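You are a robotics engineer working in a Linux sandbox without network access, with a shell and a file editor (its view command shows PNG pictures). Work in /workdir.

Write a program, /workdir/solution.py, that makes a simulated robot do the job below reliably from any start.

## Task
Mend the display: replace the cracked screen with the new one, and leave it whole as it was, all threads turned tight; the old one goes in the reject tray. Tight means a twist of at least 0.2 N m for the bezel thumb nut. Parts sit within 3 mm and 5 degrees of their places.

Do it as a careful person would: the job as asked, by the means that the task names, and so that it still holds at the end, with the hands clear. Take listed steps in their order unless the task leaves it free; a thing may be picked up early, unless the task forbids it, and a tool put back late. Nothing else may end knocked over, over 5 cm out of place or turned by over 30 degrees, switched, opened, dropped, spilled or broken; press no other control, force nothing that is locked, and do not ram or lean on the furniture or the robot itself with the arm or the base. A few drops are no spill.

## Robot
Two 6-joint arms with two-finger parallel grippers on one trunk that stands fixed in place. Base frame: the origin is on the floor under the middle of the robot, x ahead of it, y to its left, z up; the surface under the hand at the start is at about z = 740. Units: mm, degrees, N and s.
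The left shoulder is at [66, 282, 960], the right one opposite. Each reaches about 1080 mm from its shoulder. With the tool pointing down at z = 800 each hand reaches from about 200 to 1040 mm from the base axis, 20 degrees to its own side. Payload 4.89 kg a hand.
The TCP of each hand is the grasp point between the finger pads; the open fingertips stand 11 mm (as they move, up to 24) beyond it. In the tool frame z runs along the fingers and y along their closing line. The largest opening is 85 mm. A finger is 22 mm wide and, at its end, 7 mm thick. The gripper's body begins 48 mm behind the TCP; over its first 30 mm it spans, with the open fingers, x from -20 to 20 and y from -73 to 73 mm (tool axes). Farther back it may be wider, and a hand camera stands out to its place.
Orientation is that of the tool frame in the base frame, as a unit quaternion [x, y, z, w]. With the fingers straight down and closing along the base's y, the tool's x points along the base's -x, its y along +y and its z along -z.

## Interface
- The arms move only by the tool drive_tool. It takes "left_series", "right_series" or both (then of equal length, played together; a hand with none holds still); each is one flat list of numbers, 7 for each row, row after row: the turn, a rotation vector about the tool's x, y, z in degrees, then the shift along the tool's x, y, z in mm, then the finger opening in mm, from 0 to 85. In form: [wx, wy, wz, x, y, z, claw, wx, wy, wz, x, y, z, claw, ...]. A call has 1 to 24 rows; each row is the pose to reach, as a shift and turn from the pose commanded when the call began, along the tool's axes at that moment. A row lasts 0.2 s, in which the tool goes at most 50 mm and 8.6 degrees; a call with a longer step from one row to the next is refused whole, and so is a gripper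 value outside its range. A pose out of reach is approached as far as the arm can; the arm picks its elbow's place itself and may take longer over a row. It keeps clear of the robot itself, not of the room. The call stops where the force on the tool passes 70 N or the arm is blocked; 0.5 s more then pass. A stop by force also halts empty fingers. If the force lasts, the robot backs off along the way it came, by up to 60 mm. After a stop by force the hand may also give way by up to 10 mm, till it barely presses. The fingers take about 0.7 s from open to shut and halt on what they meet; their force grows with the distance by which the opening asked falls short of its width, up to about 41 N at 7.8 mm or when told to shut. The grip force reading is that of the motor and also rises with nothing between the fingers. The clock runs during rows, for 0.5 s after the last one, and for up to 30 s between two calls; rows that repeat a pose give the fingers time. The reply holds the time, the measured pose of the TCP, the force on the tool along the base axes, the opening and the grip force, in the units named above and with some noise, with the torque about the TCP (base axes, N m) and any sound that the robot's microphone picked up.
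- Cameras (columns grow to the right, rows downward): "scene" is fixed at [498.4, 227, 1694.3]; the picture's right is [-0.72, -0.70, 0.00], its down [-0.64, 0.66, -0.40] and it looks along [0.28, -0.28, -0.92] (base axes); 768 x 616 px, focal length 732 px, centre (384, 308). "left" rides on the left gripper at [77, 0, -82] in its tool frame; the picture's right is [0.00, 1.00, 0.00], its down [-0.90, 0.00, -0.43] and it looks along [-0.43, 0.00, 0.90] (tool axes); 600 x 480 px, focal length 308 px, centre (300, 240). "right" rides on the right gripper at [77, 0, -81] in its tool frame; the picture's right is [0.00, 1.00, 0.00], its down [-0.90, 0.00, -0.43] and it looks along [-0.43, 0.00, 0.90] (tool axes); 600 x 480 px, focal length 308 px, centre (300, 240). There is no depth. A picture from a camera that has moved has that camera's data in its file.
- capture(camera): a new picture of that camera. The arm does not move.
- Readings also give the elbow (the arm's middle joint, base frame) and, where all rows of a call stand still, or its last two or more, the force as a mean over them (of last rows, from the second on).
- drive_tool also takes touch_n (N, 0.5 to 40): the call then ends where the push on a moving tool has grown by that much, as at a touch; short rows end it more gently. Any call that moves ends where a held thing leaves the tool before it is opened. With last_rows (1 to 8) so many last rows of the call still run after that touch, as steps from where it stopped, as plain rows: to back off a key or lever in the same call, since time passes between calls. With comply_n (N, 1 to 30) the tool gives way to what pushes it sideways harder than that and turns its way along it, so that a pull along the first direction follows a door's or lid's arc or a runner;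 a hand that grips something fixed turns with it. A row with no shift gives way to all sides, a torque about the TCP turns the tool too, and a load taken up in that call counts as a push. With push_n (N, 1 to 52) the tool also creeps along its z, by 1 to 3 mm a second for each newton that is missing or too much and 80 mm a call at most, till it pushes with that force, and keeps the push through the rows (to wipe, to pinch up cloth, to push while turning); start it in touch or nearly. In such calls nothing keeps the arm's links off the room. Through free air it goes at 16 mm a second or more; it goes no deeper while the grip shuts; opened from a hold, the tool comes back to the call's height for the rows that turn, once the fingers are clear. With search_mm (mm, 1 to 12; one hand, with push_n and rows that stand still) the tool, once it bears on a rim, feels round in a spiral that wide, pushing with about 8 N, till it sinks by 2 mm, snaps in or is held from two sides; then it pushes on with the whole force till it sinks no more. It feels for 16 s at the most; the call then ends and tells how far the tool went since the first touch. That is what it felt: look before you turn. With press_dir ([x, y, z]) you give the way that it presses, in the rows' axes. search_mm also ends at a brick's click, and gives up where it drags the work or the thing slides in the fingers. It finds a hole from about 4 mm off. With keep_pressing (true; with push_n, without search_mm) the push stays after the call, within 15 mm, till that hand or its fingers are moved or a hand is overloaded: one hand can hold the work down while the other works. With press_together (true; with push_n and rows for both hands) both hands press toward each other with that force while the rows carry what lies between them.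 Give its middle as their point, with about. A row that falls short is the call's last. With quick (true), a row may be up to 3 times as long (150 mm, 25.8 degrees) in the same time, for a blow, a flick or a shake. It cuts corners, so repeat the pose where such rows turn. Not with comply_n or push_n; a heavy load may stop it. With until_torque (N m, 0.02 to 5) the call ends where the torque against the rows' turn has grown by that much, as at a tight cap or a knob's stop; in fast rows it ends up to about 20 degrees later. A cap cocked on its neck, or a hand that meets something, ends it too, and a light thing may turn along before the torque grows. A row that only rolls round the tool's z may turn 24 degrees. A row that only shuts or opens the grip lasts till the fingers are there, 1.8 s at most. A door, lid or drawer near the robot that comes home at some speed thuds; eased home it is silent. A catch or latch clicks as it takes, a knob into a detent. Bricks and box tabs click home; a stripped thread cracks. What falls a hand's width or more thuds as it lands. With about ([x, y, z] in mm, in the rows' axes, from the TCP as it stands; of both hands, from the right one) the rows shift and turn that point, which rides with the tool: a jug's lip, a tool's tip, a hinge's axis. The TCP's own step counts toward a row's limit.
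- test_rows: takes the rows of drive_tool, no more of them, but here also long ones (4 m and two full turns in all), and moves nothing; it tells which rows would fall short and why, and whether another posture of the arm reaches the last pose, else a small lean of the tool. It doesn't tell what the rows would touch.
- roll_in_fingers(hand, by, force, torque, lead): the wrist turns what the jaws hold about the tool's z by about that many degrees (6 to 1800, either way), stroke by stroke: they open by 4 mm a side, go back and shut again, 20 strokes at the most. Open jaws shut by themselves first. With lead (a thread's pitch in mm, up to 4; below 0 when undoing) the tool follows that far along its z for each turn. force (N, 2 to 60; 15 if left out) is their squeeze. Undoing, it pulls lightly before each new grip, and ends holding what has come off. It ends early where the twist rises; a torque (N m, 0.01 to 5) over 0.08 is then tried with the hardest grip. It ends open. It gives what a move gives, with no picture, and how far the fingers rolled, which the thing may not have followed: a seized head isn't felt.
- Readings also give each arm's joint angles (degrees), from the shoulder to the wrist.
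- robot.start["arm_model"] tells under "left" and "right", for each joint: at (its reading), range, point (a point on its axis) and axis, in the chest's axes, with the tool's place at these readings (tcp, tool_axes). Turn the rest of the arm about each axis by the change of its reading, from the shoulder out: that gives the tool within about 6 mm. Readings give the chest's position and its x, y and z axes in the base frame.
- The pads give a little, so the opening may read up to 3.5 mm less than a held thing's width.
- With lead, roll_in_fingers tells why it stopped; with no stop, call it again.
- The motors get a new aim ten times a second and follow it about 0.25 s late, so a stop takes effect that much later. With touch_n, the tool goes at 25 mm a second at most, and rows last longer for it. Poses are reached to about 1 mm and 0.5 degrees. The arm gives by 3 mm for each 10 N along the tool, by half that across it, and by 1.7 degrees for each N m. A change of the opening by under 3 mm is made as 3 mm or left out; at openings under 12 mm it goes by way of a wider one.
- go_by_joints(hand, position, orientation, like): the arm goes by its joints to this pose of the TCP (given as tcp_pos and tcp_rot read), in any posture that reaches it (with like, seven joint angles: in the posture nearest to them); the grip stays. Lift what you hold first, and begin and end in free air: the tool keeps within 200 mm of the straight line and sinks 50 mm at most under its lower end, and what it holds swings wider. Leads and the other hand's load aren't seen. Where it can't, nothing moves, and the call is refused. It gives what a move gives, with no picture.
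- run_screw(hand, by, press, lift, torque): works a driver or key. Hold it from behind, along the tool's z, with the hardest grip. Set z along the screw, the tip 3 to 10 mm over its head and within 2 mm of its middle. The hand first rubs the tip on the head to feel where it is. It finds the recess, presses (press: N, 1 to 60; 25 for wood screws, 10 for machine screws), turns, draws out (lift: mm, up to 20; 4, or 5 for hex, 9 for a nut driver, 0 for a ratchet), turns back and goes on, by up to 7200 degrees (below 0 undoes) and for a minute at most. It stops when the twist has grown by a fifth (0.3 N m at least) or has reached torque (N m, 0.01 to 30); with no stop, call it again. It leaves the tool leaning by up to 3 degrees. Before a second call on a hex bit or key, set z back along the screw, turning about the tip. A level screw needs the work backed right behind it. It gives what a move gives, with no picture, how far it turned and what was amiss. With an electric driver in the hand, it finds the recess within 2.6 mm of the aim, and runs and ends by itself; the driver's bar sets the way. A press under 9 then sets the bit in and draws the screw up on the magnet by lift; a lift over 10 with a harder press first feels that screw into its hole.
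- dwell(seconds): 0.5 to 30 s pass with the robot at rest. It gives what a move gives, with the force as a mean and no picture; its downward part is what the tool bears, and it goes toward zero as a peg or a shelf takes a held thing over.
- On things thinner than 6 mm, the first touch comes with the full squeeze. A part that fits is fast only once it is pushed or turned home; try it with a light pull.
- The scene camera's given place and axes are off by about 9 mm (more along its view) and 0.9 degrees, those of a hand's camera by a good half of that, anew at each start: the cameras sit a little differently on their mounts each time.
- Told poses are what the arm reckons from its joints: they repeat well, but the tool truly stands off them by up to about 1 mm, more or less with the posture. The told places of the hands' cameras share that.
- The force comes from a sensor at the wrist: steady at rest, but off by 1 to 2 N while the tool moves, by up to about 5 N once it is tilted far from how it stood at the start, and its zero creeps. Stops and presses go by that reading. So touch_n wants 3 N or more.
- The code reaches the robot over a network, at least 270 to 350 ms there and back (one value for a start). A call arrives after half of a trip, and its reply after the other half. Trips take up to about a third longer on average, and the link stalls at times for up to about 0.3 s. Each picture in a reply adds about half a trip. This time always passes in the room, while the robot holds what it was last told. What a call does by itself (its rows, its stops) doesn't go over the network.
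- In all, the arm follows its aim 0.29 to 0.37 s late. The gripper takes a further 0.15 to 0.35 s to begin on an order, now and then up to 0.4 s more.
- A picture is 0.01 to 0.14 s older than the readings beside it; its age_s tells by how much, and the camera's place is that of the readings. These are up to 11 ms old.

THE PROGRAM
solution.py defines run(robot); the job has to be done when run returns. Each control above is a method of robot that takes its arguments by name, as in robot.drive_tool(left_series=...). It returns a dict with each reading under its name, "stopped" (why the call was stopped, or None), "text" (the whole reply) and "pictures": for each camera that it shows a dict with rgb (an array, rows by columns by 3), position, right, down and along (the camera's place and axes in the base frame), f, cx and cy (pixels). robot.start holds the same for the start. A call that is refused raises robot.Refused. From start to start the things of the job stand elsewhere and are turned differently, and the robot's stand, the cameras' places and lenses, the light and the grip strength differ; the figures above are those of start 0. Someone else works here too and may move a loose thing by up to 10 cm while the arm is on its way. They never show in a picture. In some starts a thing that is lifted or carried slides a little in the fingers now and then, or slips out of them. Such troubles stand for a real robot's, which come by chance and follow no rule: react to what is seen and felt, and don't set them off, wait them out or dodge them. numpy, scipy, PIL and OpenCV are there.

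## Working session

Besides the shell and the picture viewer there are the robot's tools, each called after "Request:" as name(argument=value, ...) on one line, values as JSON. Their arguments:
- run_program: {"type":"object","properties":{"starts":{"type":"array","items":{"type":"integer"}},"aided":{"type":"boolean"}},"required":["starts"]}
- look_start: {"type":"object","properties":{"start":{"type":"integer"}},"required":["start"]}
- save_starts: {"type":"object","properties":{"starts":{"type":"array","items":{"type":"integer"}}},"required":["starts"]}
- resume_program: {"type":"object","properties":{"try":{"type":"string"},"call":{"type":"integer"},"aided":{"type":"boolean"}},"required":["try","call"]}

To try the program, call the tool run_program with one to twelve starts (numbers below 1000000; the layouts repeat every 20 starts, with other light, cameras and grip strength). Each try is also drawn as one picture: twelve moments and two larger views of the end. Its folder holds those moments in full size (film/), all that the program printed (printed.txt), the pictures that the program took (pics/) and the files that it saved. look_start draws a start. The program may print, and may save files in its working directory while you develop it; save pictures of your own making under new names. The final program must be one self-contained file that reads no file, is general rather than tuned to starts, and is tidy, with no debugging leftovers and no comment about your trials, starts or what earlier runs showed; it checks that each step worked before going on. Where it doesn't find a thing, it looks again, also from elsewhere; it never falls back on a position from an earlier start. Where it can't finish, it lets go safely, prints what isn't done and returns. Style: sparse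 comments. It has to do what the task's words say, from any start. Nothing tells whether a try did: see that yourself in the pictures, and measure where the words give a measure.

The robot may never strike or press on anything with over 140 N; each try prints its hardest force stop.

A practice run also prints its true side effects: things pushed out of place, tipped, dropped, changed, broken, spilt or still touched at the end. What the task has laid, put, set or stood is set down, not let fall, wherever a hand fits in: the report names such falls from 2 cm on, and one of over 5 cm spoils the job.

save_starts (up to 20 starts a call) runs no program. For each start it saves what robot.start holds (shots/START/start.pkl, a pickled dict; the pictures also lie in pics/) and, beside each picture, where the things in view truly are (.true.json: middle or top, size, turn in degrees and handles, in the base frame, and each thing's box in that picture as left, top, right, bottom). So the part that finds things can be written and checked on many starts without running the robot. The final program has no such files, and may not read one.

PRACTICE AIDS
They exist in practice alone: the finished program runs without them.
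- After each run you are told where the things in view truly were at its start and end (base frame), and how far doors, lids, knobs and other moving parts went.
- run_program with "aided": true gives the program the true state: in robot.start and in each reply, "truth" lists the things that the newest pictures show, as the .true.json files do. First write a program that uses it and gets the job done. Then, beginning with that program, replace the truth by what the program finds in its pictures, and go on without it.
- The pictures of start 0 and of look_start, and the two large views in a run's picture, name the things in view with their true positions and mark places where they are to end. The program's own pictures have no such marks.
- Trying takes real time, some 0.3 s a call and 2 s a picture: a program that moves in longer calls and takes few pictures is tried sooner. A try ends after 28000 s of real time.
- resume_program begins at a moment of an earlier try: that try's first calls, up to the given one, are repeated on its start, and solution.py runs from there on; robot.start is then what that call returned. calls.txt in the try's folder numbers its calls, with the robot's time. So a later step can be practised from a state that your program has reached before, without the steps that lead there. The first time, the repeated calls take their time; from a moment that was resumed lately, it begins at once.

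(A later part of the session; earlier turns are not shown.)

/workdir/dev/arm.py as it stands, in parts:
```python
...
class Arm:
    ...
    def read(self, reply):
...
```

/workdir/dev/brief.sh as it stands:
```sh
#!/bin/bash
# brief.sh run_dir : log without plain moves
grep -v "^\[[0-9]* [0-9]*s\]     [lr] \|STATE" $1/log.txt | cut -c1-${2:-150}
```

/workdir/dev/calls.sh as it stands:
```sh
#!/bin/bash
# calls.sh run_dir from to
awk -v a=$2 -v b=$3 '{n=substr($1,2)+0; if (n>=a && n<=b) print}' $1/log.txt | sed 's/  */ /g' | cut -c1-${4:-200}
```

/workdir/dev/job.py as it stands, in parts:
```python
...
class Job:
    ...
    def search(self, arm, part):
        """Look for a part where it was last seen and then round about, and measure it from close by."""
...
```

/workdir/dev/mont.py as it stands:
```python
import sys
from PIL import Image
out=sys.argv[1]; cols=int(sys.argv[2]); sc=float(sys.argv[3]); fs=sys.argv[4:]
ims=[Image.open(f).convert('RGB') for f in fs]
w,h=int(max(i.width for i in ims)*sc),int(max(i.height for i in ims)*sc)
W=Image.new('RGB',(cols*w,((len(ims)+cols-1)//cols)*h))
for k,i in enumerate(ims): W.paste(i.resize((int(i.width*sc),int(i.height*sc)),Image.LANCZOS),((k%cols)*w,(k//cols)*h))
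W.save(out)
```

```bash
cd /workdir; python dev/mont.py /tmp/m.png 4 0.8 runs/026_start114/fit_0{243,258,272,286,367}_* runs/026_start100/fit_0{362,378,495}_*  $(ls runs/026_start109/fit_02[2-4]*| sed -n '6p;8p;10p;12p'); ls runs/026_start109/fit_02[2-4]*; grep -A14 "DROP cracked" runs/026_start109/log.txt | cut -c1-200 | head -30;  dev/brief.sh runs/026_start109 200 | grep -A16 "DROP cracked"
```

```text
runs/026_start109/fit_0220_038.jpg
runs/026_start109/fit_0222_039.jpg
runs/026_start109/fit_0224_040.jpg
runs/026_start109/fit_0226_041.jpg
runs/026_start109/fit_0228_042.jpg
runs/026_start109/fit_0230_043.jpg
runs/026_start109/fit_0232_044.jpg
runs/026_start109/fit_0234_045.jpg
runs/026_start109/fit_0236_046.jpg
runs/026_start109/fit_0238_047.jpg
runs/026_start109/fit_0240_048.jpg
runs/026_start109/fit_0242_049.jpg
runs/026_start109/fit_0244_050.jpg
runs/026_start109/fit_0246_051.jpg
runs/026_start109/fit_0248_052.jpg
[209 473s] DROP cracked screen [   0. -123.   65.]
[210 475s]     r 1  claw 46 tcp [813.5 -48.2 831. ] err [ 0.08 -0.17  0.32] h 269.9 tilt 0.3 F [-0.23  0.25 -0.27] M [-0.03 -0.01  0.04] open 46.1 
[210 475s]   LOST [813.5 -48.2 831. ] 46.1 None
[210 475s] RETRY the cracked screen slipped out of the fingers
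[211 476s]     r 1  claw 58.1 tcp [813.5 -48.2 830.9] err [ 0.08 -0.17  0.22] h 269.9 tilt 0.3 F [-0.22  0.25  0.05] M [-0.04  0.01  0.05] open 58.0 
[212 478s]     r 5  claw 58.1 tcp [813.3 -48.2 855.6] err [-0.19 -0.2  -0.08] h 269.9 tilt 0.3 F [-1.2  -0.64 -0.72] M [ 0.09 -0.18  0.  ] open 58.0 
[213 481s]     r 6  claw 85 tcp [ 866.1 -162.1  885.8] err [ 0.21  0.16 -0.38] h 257.5 tilt 0.2 F [-0.83 -0.24 -0.23] M [-0.01 -0.09  0.02] open 84.7 
[214 481s]   spot tray #1 [865.8 -162.4 776.2] yaw 77.50 tilt 0.00 sup 0.92  TRUE [866.0, -162.0, 763.0] yaw -103.0 tilt 0 z [750.0, 776.0] 
[215 484s]     r 6  claw 85 tcp [813.4 -47.9 874.8] err [-0.03 -0.21 -0.36] h 270.0 tilt 0.3 F [-0.39 -0.19 -0.17] M [ 0.05 -0.04  0.02] open 84.7 
[216 484s]   spot screen #68 None  TRUE [796.0, -54.0, 786.0] yaw -89.0 tilt 90 z [750.0, 823.0] near [813.4 -47.7 815.2] yaw 270.07 tilt 0.00
[217 498s]     r 4  claw 85 tcp [813.7 -48.  930.4] err [ 0.27 -0.31  0.22] h 269.9 tilt 0.1 F [-1.22 -0.32 -0.47] M [ 0.05 -0.16  0.03] open 84.7 
[218 498s]   spot screen #49 None  TRUE [796.0, -54.0, 786.0] yaw -89.0 tilt 90 z [750.0, 823.0] near [813.4 -47.7 765.2] yaw 270.07 tilt 0.00
[219 507s]     r 6  claw 85 tcp [742.9  31.9 930.3] err [-0.53 -0.41  0.12] h 270.0 tilt 0.1 F [-0.3  -0.41 -0.37] M [0.12 0.   0.04] open 84.7 
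[220 507s]   spot screen #129 None  TRUE [796.0, -54.0, 786.0] yaw -89.0 tilt 90 z [750.0, 823.0] near [743.4 32.3 765.2] yaw 270.07 tilt 0.00
[221 526s]     r 5  claw 85 tcp [837.3   7.2 930.4] err [-0.03  0.21  0.22] h 269.9 tilt 0.1 F [-0.53 -0.49  0.29] M [ 0.06 -0.09  0.01] open 84.7 
[209 473s] DROP cracked screen [   0. -123.   65.]
[210 475s]   LOST [813.5 -48.2 831. ] 46.1 None
[210 475s] RETRY the cracked screen slipped out of the fingers
[214 481s]   spot tray #1 [865.8 -162.4 776.2] yaw 77.50 tilt 0.00 sup 0.92  TRUE [866.0, -162.0, 763.0] yaw -103.0 tilt 0 z [750.0, 776.0] 
[216 484s]   spot screen #68 None  TRUE [796.0, -54.0, 786.0] yaw -89.0 tilt 90 z [750.0, 823.0] near [813.4 -47.7 815.2] yaw 270.07 tilt 0.00
[218 498s]   spot screen #49 None  TRUE [796.0, -54.0, 786.0] yaw -89.0 tilt 90 z [750.0, 823.0] near [813.4 -47.7 765.2] yaw 270.07 tilt 0.00
[220 507s]   spot screen #129 None  TRUE [796.0, -54.0, 786.0] yaw -89.0 tilt 90 z [750.0, 823.0] near [743.4 32.3 765.2] yaw 270.07 tilt 0.00
[222 526s]   spot screen #89 None  TRUE [796.0, -54.0, 786.0] yaw -89.0 tilt 90 z [750.0, 823.0] near [883.4 32.3 765.2] yaw 270.07 tilt 0.00
[224 541s]   spot screen #89 None  TRUE [796.0, -54.0, 786.0] yaw -89.0 tilt 90 z [750.0, 823.0] near [883.4 -127.7 765.2] yaw 270.07 tilt 0.00
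[226 556s]   spot screen #89 None  TRUE [753.0, -185.0, 763.0] yaw -90.0 tilt 0 z [759.0, 768.0] near [743.4 -127.7 765.2] yaw 270.07 tilt 0.00
[228 571s]   spot screen #49 None  TRUE [753.0, -185.0, 763.0] yaw -90.0 tilt 0 z [759.0, 768.0] near [813.4 -207.7 765.2] yaw 270.07 tilt 0.00
[230 582s]   spot screen #49 None  TRUE [796.0, -54.0, 786.0] yaw -89.0 tilt 90 z [750.0, 823.0] near [813.4 112.3 765.2] yaw 270.07 tilt 0.00
[232 591s]   spot screen #129 None  TRUE [796.0, -54.0, 786.0] yaw -89.0 tilt 90 z [750.0, 823.0] near [663.4 -47.7 765.2] yaw 270.07 tilt 0.00
[234 611s]   spot screen #89 None  TRUE [796.0, -54.0, 786.0] yaw -89.0 tilt 90 z [750.0, 823.0] near [963.4 -47.7 765.2] yaw 270.07 tilt 0.00
[234 611s] RETRY the cracked screen is not to be seen
[236 626s]   spot tray #1 [865.9 -162.5 776.2] yaw 77.41 tilt 0.00 sup 0.88  TRUE [866.0, -162.0, 763.0] yaw -103.0 tilt 0 z [750.0, 776.0] 
[238 629s]   spot screen #69 None  TRUE [796.0, -54.0, 786.0] yaw -89.0 tilt 90 z [750.0, 823.0] near [813.4 -47.7 815.2] yaw 270.07 tilt 0.00
```

View /tmp/m.png

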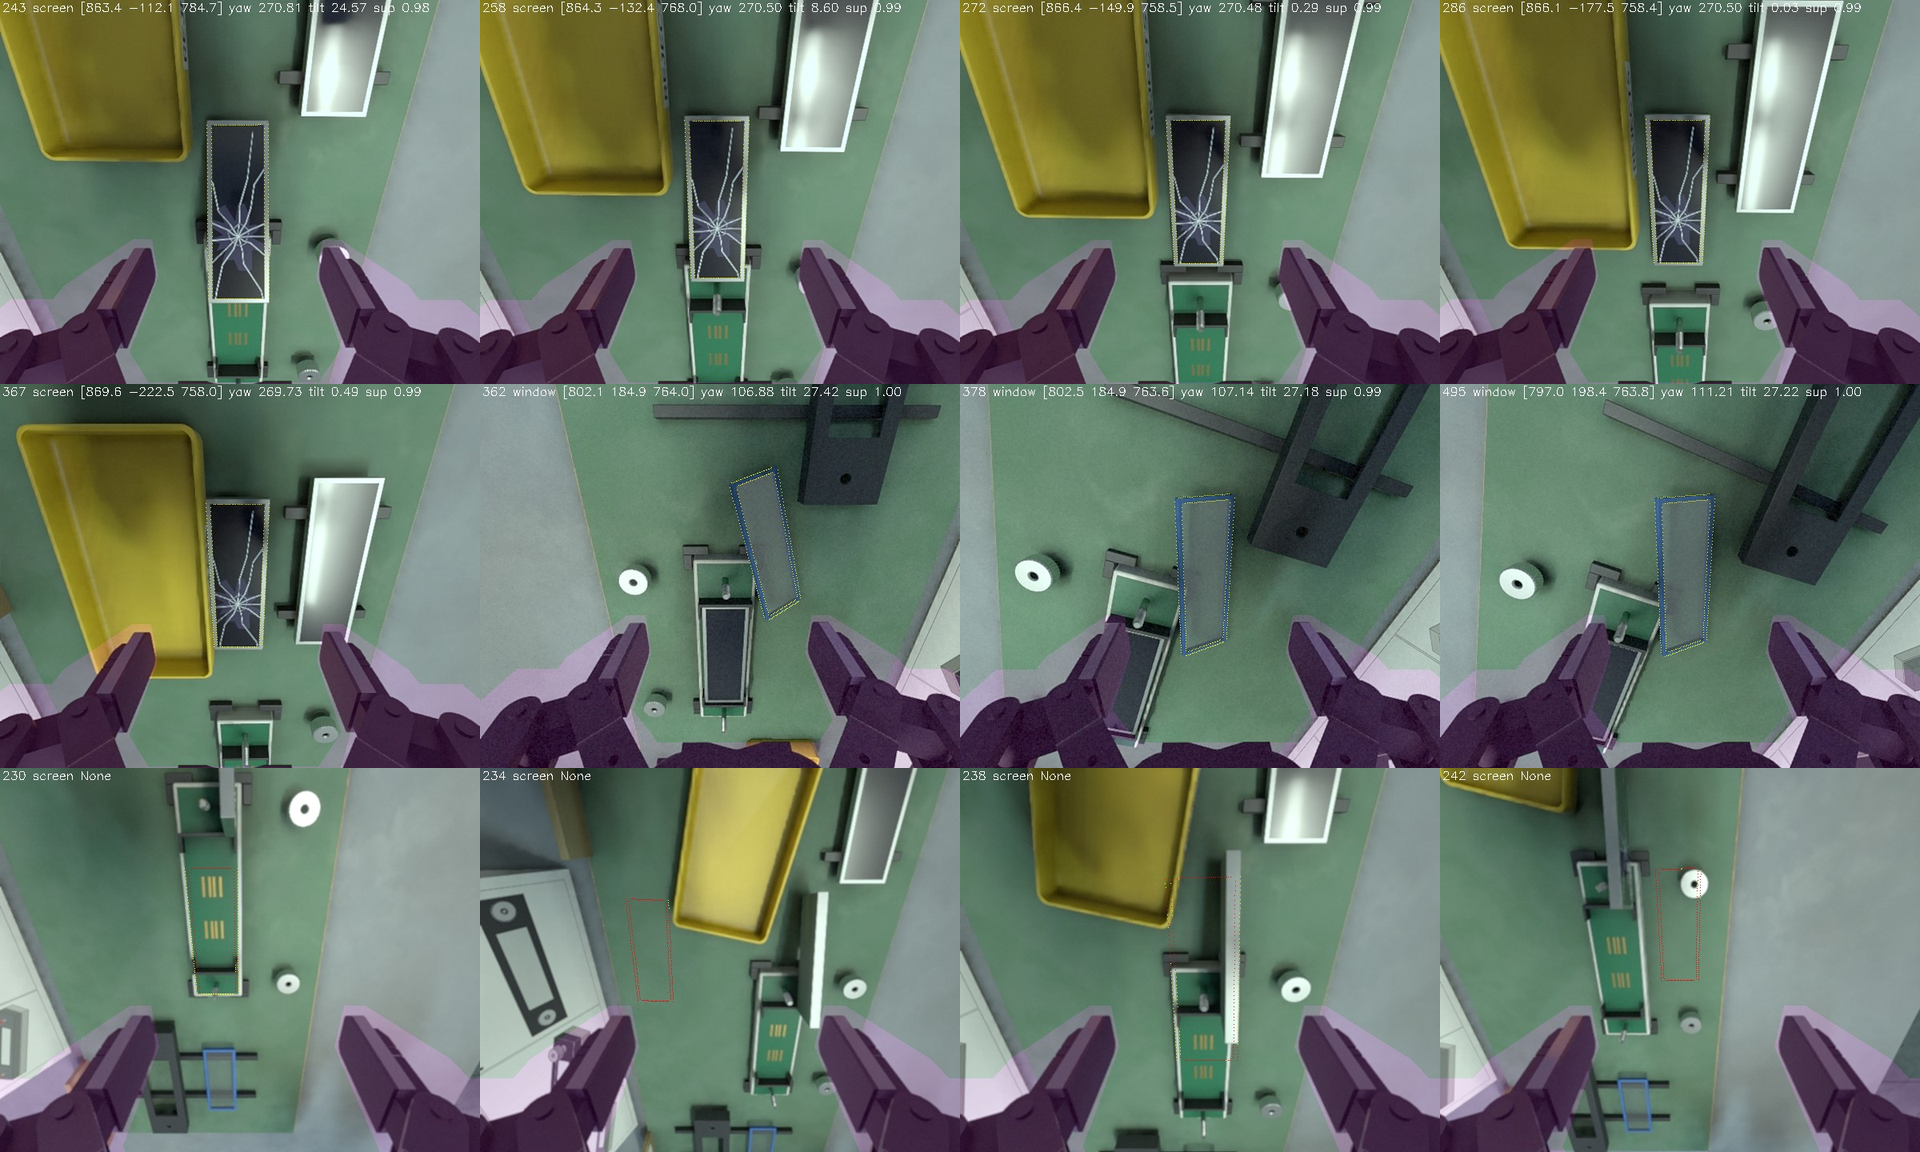

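```bash
cd /workdir; dev/calls.sh runs/026_start100 362 401 210 | grep -v TEXT | cut -c1-170
```

```text
[362 765s] spot window #2 [802.1 184.9 764.0] yaw 106.88 tilt 27.42 sup 1.00 TRUE [803.0, 184.0, 762.0] yaw -73.0 tilt 28 z [750.0, 774.0] 
[362 765s] level window NOT LEVEL
[362 765s] DRAG window [802.1 184.9 764.0] yaw 106.88 tilt 27.42 sup 1.00
[363 768s] l 5 claw 20 tcp [802.1 184.7 835. ] err [-0.02 -0.24 0.02] h 106.7 tilt 0.2 F [ 0.24 -0.27 1.12] M [ 0.08 0. -0.01] open 19.6 
[364 772s] l 18 {'touch_n': 3.5} claw 20 tcp [802.3 184.5 795.7] err [ 0.18 -0.43 -0. ] h 106.7 tilt 0.2 F [0.4 0.6 2.1] M [-0.08 0. 0.01] open 19.6 stopped in row 16 (le
[365 778s] l 24 {'push_n': 6.0} claw 20 tcp [830. 185. 781.] err [0. 0. 0.] h 106.7 tilt 0.2 F [0.2 0.2 2.8] M [-0.03 0.09 0.01] open 19.6 it fell short
[366 780s] l 5 claw 20 tcp [830. 185. 805.] err [-0.12 0.07 0.8 ] h 106.7 tilt 0.2 F [0.59 0.31 0.58] M [-0.02 0.11 -0.01] open 19.6 
[367 781s] l 3 claw 20 tcp [830.1 184.8 836.1] err [ 0.01 -0.15 1.12] h 106.7 tilt 0.2 F [-0.19 0.36 0.58] M [ 0.03 0.04 -0.01] open 19.6 
[368 783s] l 3 claw 85 tcp [801.9 184.8 835.6] err [-0.22 -0.14 0.62] h 107.1 tilt 0.1 F [0.71 0.55 0.83] M [-0.06 0.16 0.01] open 85.2 
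[369 783s] spot window #1 [802.6 184.6 763.9] yaw 107.16 tilt 27.21 sup 1.00 TRUE [803.0, 184.0, 762.0] yaw -73.0 tilt 27 z [750.0, 774.0] 
[369 783s] level window NOT LEVEL
[370 786s] l 6 claw 56 tcp [816.1 188.5 835. ] err [0.36 0.04 0.02] h 105.0 tilt 27.3 F [-1.76 0.96 1.87] M [-0.07 -0.12 0.08] open 56.4 
[371 789s] l 9 {'touch_n': 5} claw 56 tcp [815.6 188.4 790.9] err [-0.14 -0.06 0.44] h 105.0 tilt 27.3 F [-1.1 1.1 0.8] M [-0.11 -0.17 0.09] open 56.4 
[372 791s] l 4 {'touch_n': 5} claw 56 tcp [811.5 187.4 782.1] err [0.9 0.44 2.04] h 105.0 tilt 27.0 F [0.6 2.6 3.9] M [-0.1 -0.3 0.15] open 56.4 
[373 793s] l 3 claw 48 tcp [811. 187.5 781.7] err [0.4 0.54 1.64] h 105.2 tilt 26.9 F [-0.83 2.57 3.62] M [-0.05 -0.26 0.13] open 48.4 
[374 794s] l 3 claw 48 tcp [811.3 187.6 781.3] err [0.7 0.64 2.39] h 105.2 tilt 26.8 F [-0.72 3.9 5.37] M [-0.03 -0.24 0.13] open 48.8 
[375 796s] l 3 claw 48 tcp [811.2 187.6 781.3] err [0.6 0.64 2.39] h 105.3 tilt 26.8 F [-0.75 3.9 5.31] M [-0.06 -0.28 0.15] open 48.8 
[375 796s] RETRY the fingers met something beside the window
[376 797s] l 4 claw 48 tcp [810.8 186.6 835.6] err [ 0.2 -0.36 0.62] h 105.1 tilt 27.0 F [-1.09 0.87 1.04] M [-0.05 -0.1 0.04] open 48.4 
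[377 800s] l 6 claw 85 tcp [802.6 185. 835.5] err [-0.01 0.38 0.52] h 107.1 tilt 0.1 F [0.95 0.72 1.19] M [-0.02 0.09 0. ] open 85.2 
[378 800s] spot window #1 [802.5 184.9 763.6] yaw 107.14 tilt 27.18 sup 0.99 TRUE [803.0, 184.0, 762.0] yaw -73.0 tilt 27 z [750.0, 774.0] 
[378 800s] level window NOT LEVEL
[378 800s] DRAG window [802.5 184.9 763.6] yaw 107.14 tilt 27.18 sup 0.99
[379 802s] l 3 claw 20 tcp [802.7 185. 835.4] err [0.15 0.15 0.42] h 107.1 tilt 0.1 F [0.47 0.24 1.29] M [0.01 0.08 0. ] open 20.4 
[380 806s] l 18 {'touch_n': 3.5} claw 20 tcp [802.5 184.9 795.6] err [-0.05 0.05 0. ] h 107.1 tilt 0.0 F [0.7 0.3 2.3] M [-0.01 0.03 0.01] open 20.4 stopped in row 16 (le
[381 812s] l 24 {'push_n': 6.0} claw 20 tcp [830.8 185.2 780.8] err [0. 0. 0.] h 107.1 tilt 0.2 F [ 0.1 -0.2 2.3] M [0. 0.04 0. ] open 20.4 it fell short
[382 814s] l 5 claw 20 tcp [830.9 185.4 805.8] err [0.35 0.55 1.8 ] h 107.1 tilt 0.2 F [0.58 0.34 0. ] M [-0.04 0.11 -0.02] open 20.4 
[383 816s] l 3 claw 20 tcp [830.3 184.3 835.9] err [-0.32 -0.66 0.92] h 107.1 tilt 0.2 F [-0.06 0.3 0.83] M [ 0. 0.06 -0.01] open 20.4 
[384 818s] l 3 claw 85 tcp [802.2 184.8 835.9] err [-0.35 -0.05 0.92] h 107.1 tilt 0.1 F [0.09 0.56 1.17] M [-0.04 0.08 0. ] open 85.2 
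[385 818s] spot window #1 [802.6 184.6 763.7] yaw 107.52 tilt 27.17 sup 1.00 TRUE [803.0, 184.0, 762.0] yaw -73.0 tilt 27 z [750.0, 774.0] 
[385 818s] level window NOT LEVEL
[386 821s] l 6 claw 56 tcp [807.6 215.6 836. ] err [0.36 0.34 1.02] h 105.6 tilt 27.3 F [-1.43 0.86 1.84] M [-0.12 -0.08 0.07] open 56.0 
[387 824s] l 9 {'touch_n': 5} claw 56 tcp [807.6 215.3 800.3] err [ 0.35 0.03 -0. ] h 105.6 tilt 27.3 F [-1.4 1.6 1.6] M [-0.2 -0.16 0.12] open 56.0 stopped in row 9 (lef
[387 824s] RETRY the fingers met something beside the window
[388 825s] l 3 claw 56 tcp [807.5 215.5 834.7] err [ 0.25 0.23 -0.28] h 105.6 tilt 27.3 F [-1.42 1.07 1.11] M [-0.11 -0.14 0.05] open 56.0 
[389 827s] l 6 claw 85 tcp [802.4 184.5 834.7] err [-0.19 -0.12 -0.28] h 107.6 tilt 0.2 F [0.76 0.77 0.91] M [-0.1 0.07 0. ] open 85.2 
[390 827s] spot window #1 [802.5 184.5 763.6] yaw 107.48 tilt 27.11 sup 0.99 TRUE [803.0, 184.0, 762.0] yaw -73.0 tilt 27 z [750.0, 774.0] 
[390 827s] level window NOT LEVEL
[390 827s] DRAG window [802.5 184.5 763.6] yaw 107.48 tilt 27.11 sup 0.99
[391 830s] l 3 claw 20 tcp [802.4 184.5 834.7] err [-0.13 0.01 -0.28] h 107.6 tilt 0.2 F [0.4 0.8 0.8] M [-0.1 0.09 0. ] open 19.6 
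[392 834s] l 18 {'touch_n': 3.5} claw 20 tcp [803. 184.2 795.7] err [ 0.47 -0.29 0. ] h 107.6 tilt 0.2 F [0.9 0.2 2.1] M [-0.03 0.09 0.03] open 19.6 stopped in row 16 (le
[393 840s] l 24 {'push_n': 6.0} claw 20 tcp [826.9 170.3 785. ] err [0. 0. 0.] h 107.5 tilt 0.1 F [0.2 1.1 3.8] M [-0.08 0.12 0. ] open 20.0 it fell short
[394 842s] l 5 claw 20 tcp [827.3 170.2 809.1] err [ 0.52 -0.29 0.9 ] h 107.6 tilt 0.2 F [0.16 0.46 0.65] M [-0.06 0.04 -0.01] open 19.6 
[395 843s] l 3 claw 20 tcp [826.8 170.2 835.9] err [-0.09 -0.23 0.92] h 107.6 tilt 0.2 F [-0.1 0.29 0.57] M [ 0.01 0.02 -0.02] open 19.6 
[396 845s] l 3 claw 85 tcp [801.9 184.7 835.6] err [-0.63 0.21 0.62] h 107.6 tilt 0.1 F [-0.24 0.41 0.86] M [-0.02 0.04 0.01] open 85.2 
[397 845s] spot window #1 [804.0 180.1 763.7] yaw 107.98 tilt 27.22 sup 1.00 TRUE [804.0, 180.0, 762.0] yaw -72.0 tilt 27 z [750.0, 774.0] 
[397 845s] level window NOT LEVEL
[398 848s] l 6 claw 56 tcp [822.5 166.8 835.4] err [-0.18 -0.17 0.42] h 105.6 tilt 27.4 F [-2.08 1.23 2.42] M [-0.14 -0.17 0.08] open 56.4 
[399 850s] l 9 {'touch_n': 5} claw 56 tcp [822.6 166.8 790.8] err [-0.08 -0.17 0.62] h 105.5 tilt 27.4 F [-1.5 1. 2.5] M [-0.02 -0.31 0.09] open 56.4 
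[400 852s] l 4 {'touch_n': 5} claw 56 tcp [818.5 166.1 782.1] err [0.93 0.7 2.32] h 105.7 tilt 27.2 F [0.7 3. 4.9] M [-0.12 -0.2 0.13] open 56.4 
[401 854s] l 3 claw 48 tcp [818. 165.8 781.6] err [0.43 0.4 1.82] h 105.7 tilt 26.8 F [0.64 2.88 4.33] M [-0.13 -0.23 0.15] open 48.8 
[401 854s] RETRY the fingers met something beside the window
```

```bash
cd /workdir; cat dev/drops.py | head -40; grep -h "LOST" -B0 runs/0{10,11,12,13,14}_*/log.txt | wc -l; grep -c DROP runs/0{10,11,12,13,14}_*/log.txt | tr '\n' ' '; python dev/mont.py /tmp/m.png 2 1.6 runs/023_start30/pics/{278_right,276_right}.png
```

```text
import sys,re
for d in sys.argv[1:]:
    print('==',d); L=[re.sub(' +',' ',l.strip()) for l in open(d+'/log.txt')]; want=None
    for l in L:
        c=l[1:].split(' ')[0]
        if 'DROP' in l: want=l.split('DROP ')[1]; print(c,'DROP',want,end=' -> '); key=want.split(' [')[0].split()[-1]
        elif want and f'spot {key}' in l and 'held' not in l: print(l.split('spot ')[1].replace(key,'')[:150]); want=None
        elif 'DRAG' in l or 'RETRY' in l and 'slipped' not in l: print('      ',c,l.split('] ',1)[1][:110])
        elif 'STEP' in l and want: print(); want=None
61
runs/010_start0/log.txt:0 runs/010_start1/log.txt:0 runs/010_start14/log.txt:0 runs/010_start2/log.txt:0 runs/010_start3/log.txt:0 runs/010_start9/log.txt:0 runs/011_start0/log.txt:0 runs/012_start10/log.txt:0 runs/012_start11/log.txt:0 runs/012_start12/log.txt:0 runs/012_start13/log.txt:0 runs/012_start14/log.txt:0 runs/012_start15/log.txt:0 runs/012_start16/log.txt:0 runs/012_start4/log.txt:0 runs/012_start5/log.txt:0 runs/012_start6/log.txt:0 runs/012_start7/log.txt:0 runs/012_start8/log.txt:0 runs/013_start14/log.txt:6 runs/013_start5/log.txt:8 runs/013_start8/log.txt:10 runs/014_start14/log.txt:0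 runs/014_start17/log.txt:0 runs/014_start18/log.txt:0 runs/014_start19/log.txt:0 
```

View /tmp/m.png

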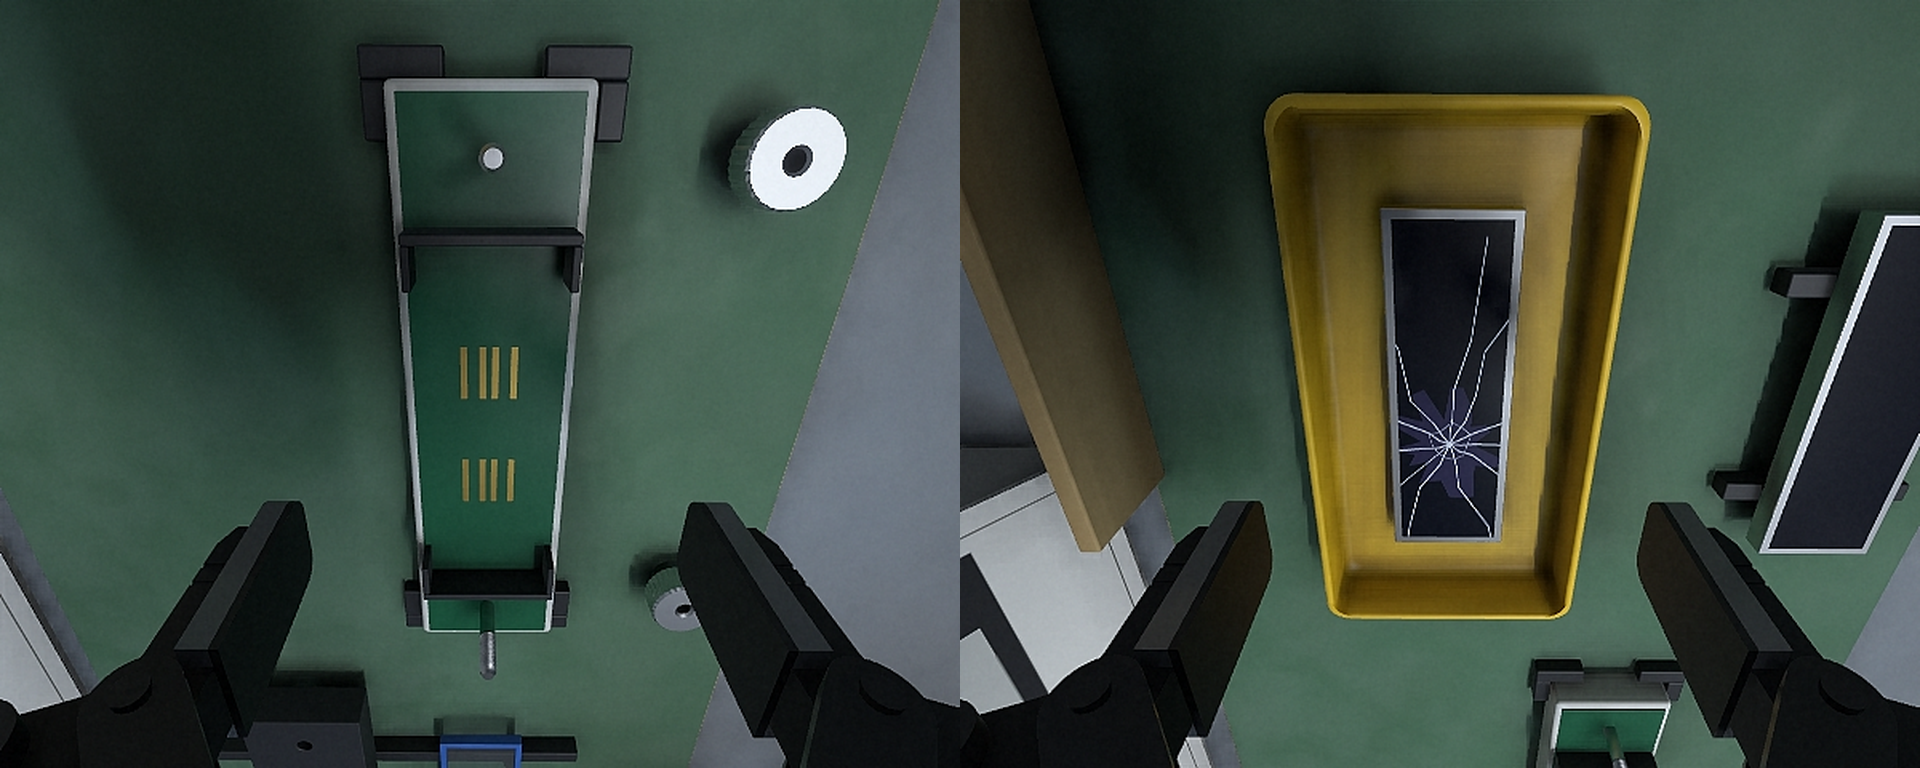

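```bash
cd /workdir; cat > dev/t50.py <<'E'
import glob,re,numpy as np
A=lambda s:np.array(s.split(),float)
for d in sorted(glob.glob('/workdir/runs/0*/log.txt')):
    L=open(d).read().split('\n'); g=None; claw=85; step=''; site=None; path=0; last=None
    for i,l in enumerate(L):
        if 'STEP' in l: step=' '.join(l.split('STEP')[1].split()[1:3])
        m=re.search(r'calib \[.*?\] \[(.*?)\]',l)
        if m: site=A(m[1])
        m=re.search(r'claw (\S+) tcp \[(.*?)\]',l)
        if m:
            p=A(m[2])
            if float(m[1])==0 and claw!=0: g=p; path=0
            elif last is not None: path+=np.linalg.norm(p-last)
            claw=float(m[1]); last=p
        if 'LOST' in l and not any('DROP' in x for x in L[i-3:i]) and site is not None:
            nxt=next((x for x in L[i:i+60] if re.search(r'spot (screen|window|bezel|nut) #',x)),'')
            t=re.search(r'TRUE (.*)',nxt)
            print(d.split('/')[-2],step,'path',round(path),'from',(g-site)[:2].round(),'at',(last-site).round(),t and t[1][:70])
E
python dev/t50.py
```

```text
012_start10 refit window path 102 from [  2. 252.] at [ -0. 178.  43.] [711.0, 54.0, 790.0] yaw -92.0 tilt 10 z [777.0, 803.0] 
012_start11 reject path 38 from [-1.  0.] at [-1.  0. 45.] [759.0, -57.0, 781.0] yaw -94.0 tilt 26 z [750.0, 812.0] 
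012_start12 reject path 8 from [-0. -1.] at [-0. -1. 15.] [663.0, 74.0, 772.0] yaw -90.0 tilt 0 z [768.0, 777.0] 
012_start12 refit bezel path 8 from [ 86. 252.] at [ 86. 252.   5.] [749.0, 327.0, 767.0] yaw -90.0 tilt 0 z [759.0, 776.0] 
012_start13 refit new path 0 from [ -60. -260.] at [ -60. -260.   -2.] [705.0, -185.0, 763.0] yaw -90.0 tilt 0 z [759.0, 768.0] 
012_start13 refit window path 101 from [  2. 251.] at [ -0. 178.  43.] [815.0, 91.0, 752.0] yaw -87.0 tilt 0 z [750.0, 755.0] near [762.7 84.
013_start5 refit window path 7 from [ 1. -1.] at [ 1. -1. 23.] [765.0, 75.0, 783.0] yaw -88.0 tilt 0 z [781.0, 786.0] 
015_start10 park window path 33 from [-4. 47.] at [-4. 51. 57.] [696.0, 179.0, 766.0] yaw -95.0 tilt 4 z [759.0, 774.0] 
015_start10 refit window path 102 from [  1. 252.] at [ -0. 178.  44.] [708.0, 57.0, 791.0] yaw -91.0 tilt 10 z [777.0, 804.0] 
015_start2 park window path 29 from [-1.  1.] at [-1.  1. 42.] [655.0, 93.0, 782.0] yaw -87.0 tilt 2 z [777.0, 787.0] 
015_start2 refit new path 25 from [ -60. -260.] at [ -60. -260.   23.] [663.0, -111.0, 754.0] yaw -89.0 tilt 0 z [750.0, 759.0] 
015_start4 refit window path 25 from [  2. 252.] at [  2. 252.  21.] [714.0, 236.0, 761.0] yaw -90.0 tilt 0 z [759.0, 764.0] 
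022_start9 reject path 8 from [ 0. -1.] at [ 0. -1. 15.] [813.0, 74.0, 772.0] yaw -90.0 tilt 0 z [768.0, 777.0] 
022_start9 refit window path 25 from [  3. 251.] at [  2. 251.  22.] [825.0, 305.0, 761.0] yaw -89.0 tilt 0 z [759.0, 764.0] 
026_start101 refit new path 44 from [  1. -28.] at [  1. -33.  62.] [776.0, -231.0, 762.0] yaw -80.0 tilt 7 z [750.0, 775.0] 
026_start101 refit window path 25 from [  1. 252.] at [  1. 252.  20.] [814.0, 200.0, 761.0] yaw -90.0 tilt 0 z [759.0, 764.0] 
026_start102 park window path 7 from [-0.  1.] at [-1.  1. 21.] [669.0, 76.0, 783.0] yaw -93.0 tilt 0 z [781.0, 786.0] 
026_start103 refit new path 25 from [ -61. -258.] at [ -61. -259.   23.] [682.0, -150.0, 763.0] yaw -91.0 tilt 8 z [750.0, 777.0] 
```

```bash
cd /workdir; ls dev | head -100; wc -l dev/vision.py dev/arm.py dev/job.py dev/final_v6.py solution.py
```

```text
arm.py
arm_v2.py
arm_v3.py
arm_v4.py
arm_v6.py
brief.sh
build.py
calls.sh
cases.py
crop.py
debug.py
dims.py
drops.py
final_v6.py
job.py
job_v2.py
job_v3.py
job_v4.py
job_v6.py
lib0.py
m0.npy
meas.py
mid.sh
mont.py
nutcases.py
off.py
sum.sh
t1.py
t10.py
t11.py
t12.py
t13.py
t14.py
t15.py
t16.py
t17.py
t18.py
t19.py
t2.py
t20.py
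t21.py
t22.py
t23.py
t24.py
t25.py
t26.py
t27.py
t28.py
t29.py
t3.py
t30.py
t31.py
t32.py
t33.py
t34.py
t35.py
t36.py
t37.py
t38.py
t39.py
t4.py
t40.py
t41.py
t42.py
t43.py
t44.py
t45.py
t46.py
t47.py
t48.py
t49.py
t5.py
t50.py
t6.py
t7.py
t8.py
t9.py
util.py
vision.py
vision_old.py
vision_v2.py
vision_v3.py
vision_v4.py
vision_v5.py
vision_v6.py
x_drop.py
x_tight.py
   505 dev/vision.py
   173 dev/arm.py
   610 dev/job.py
  1275 dev/final_v6.py
  1287 solution.py
  3850 total
```

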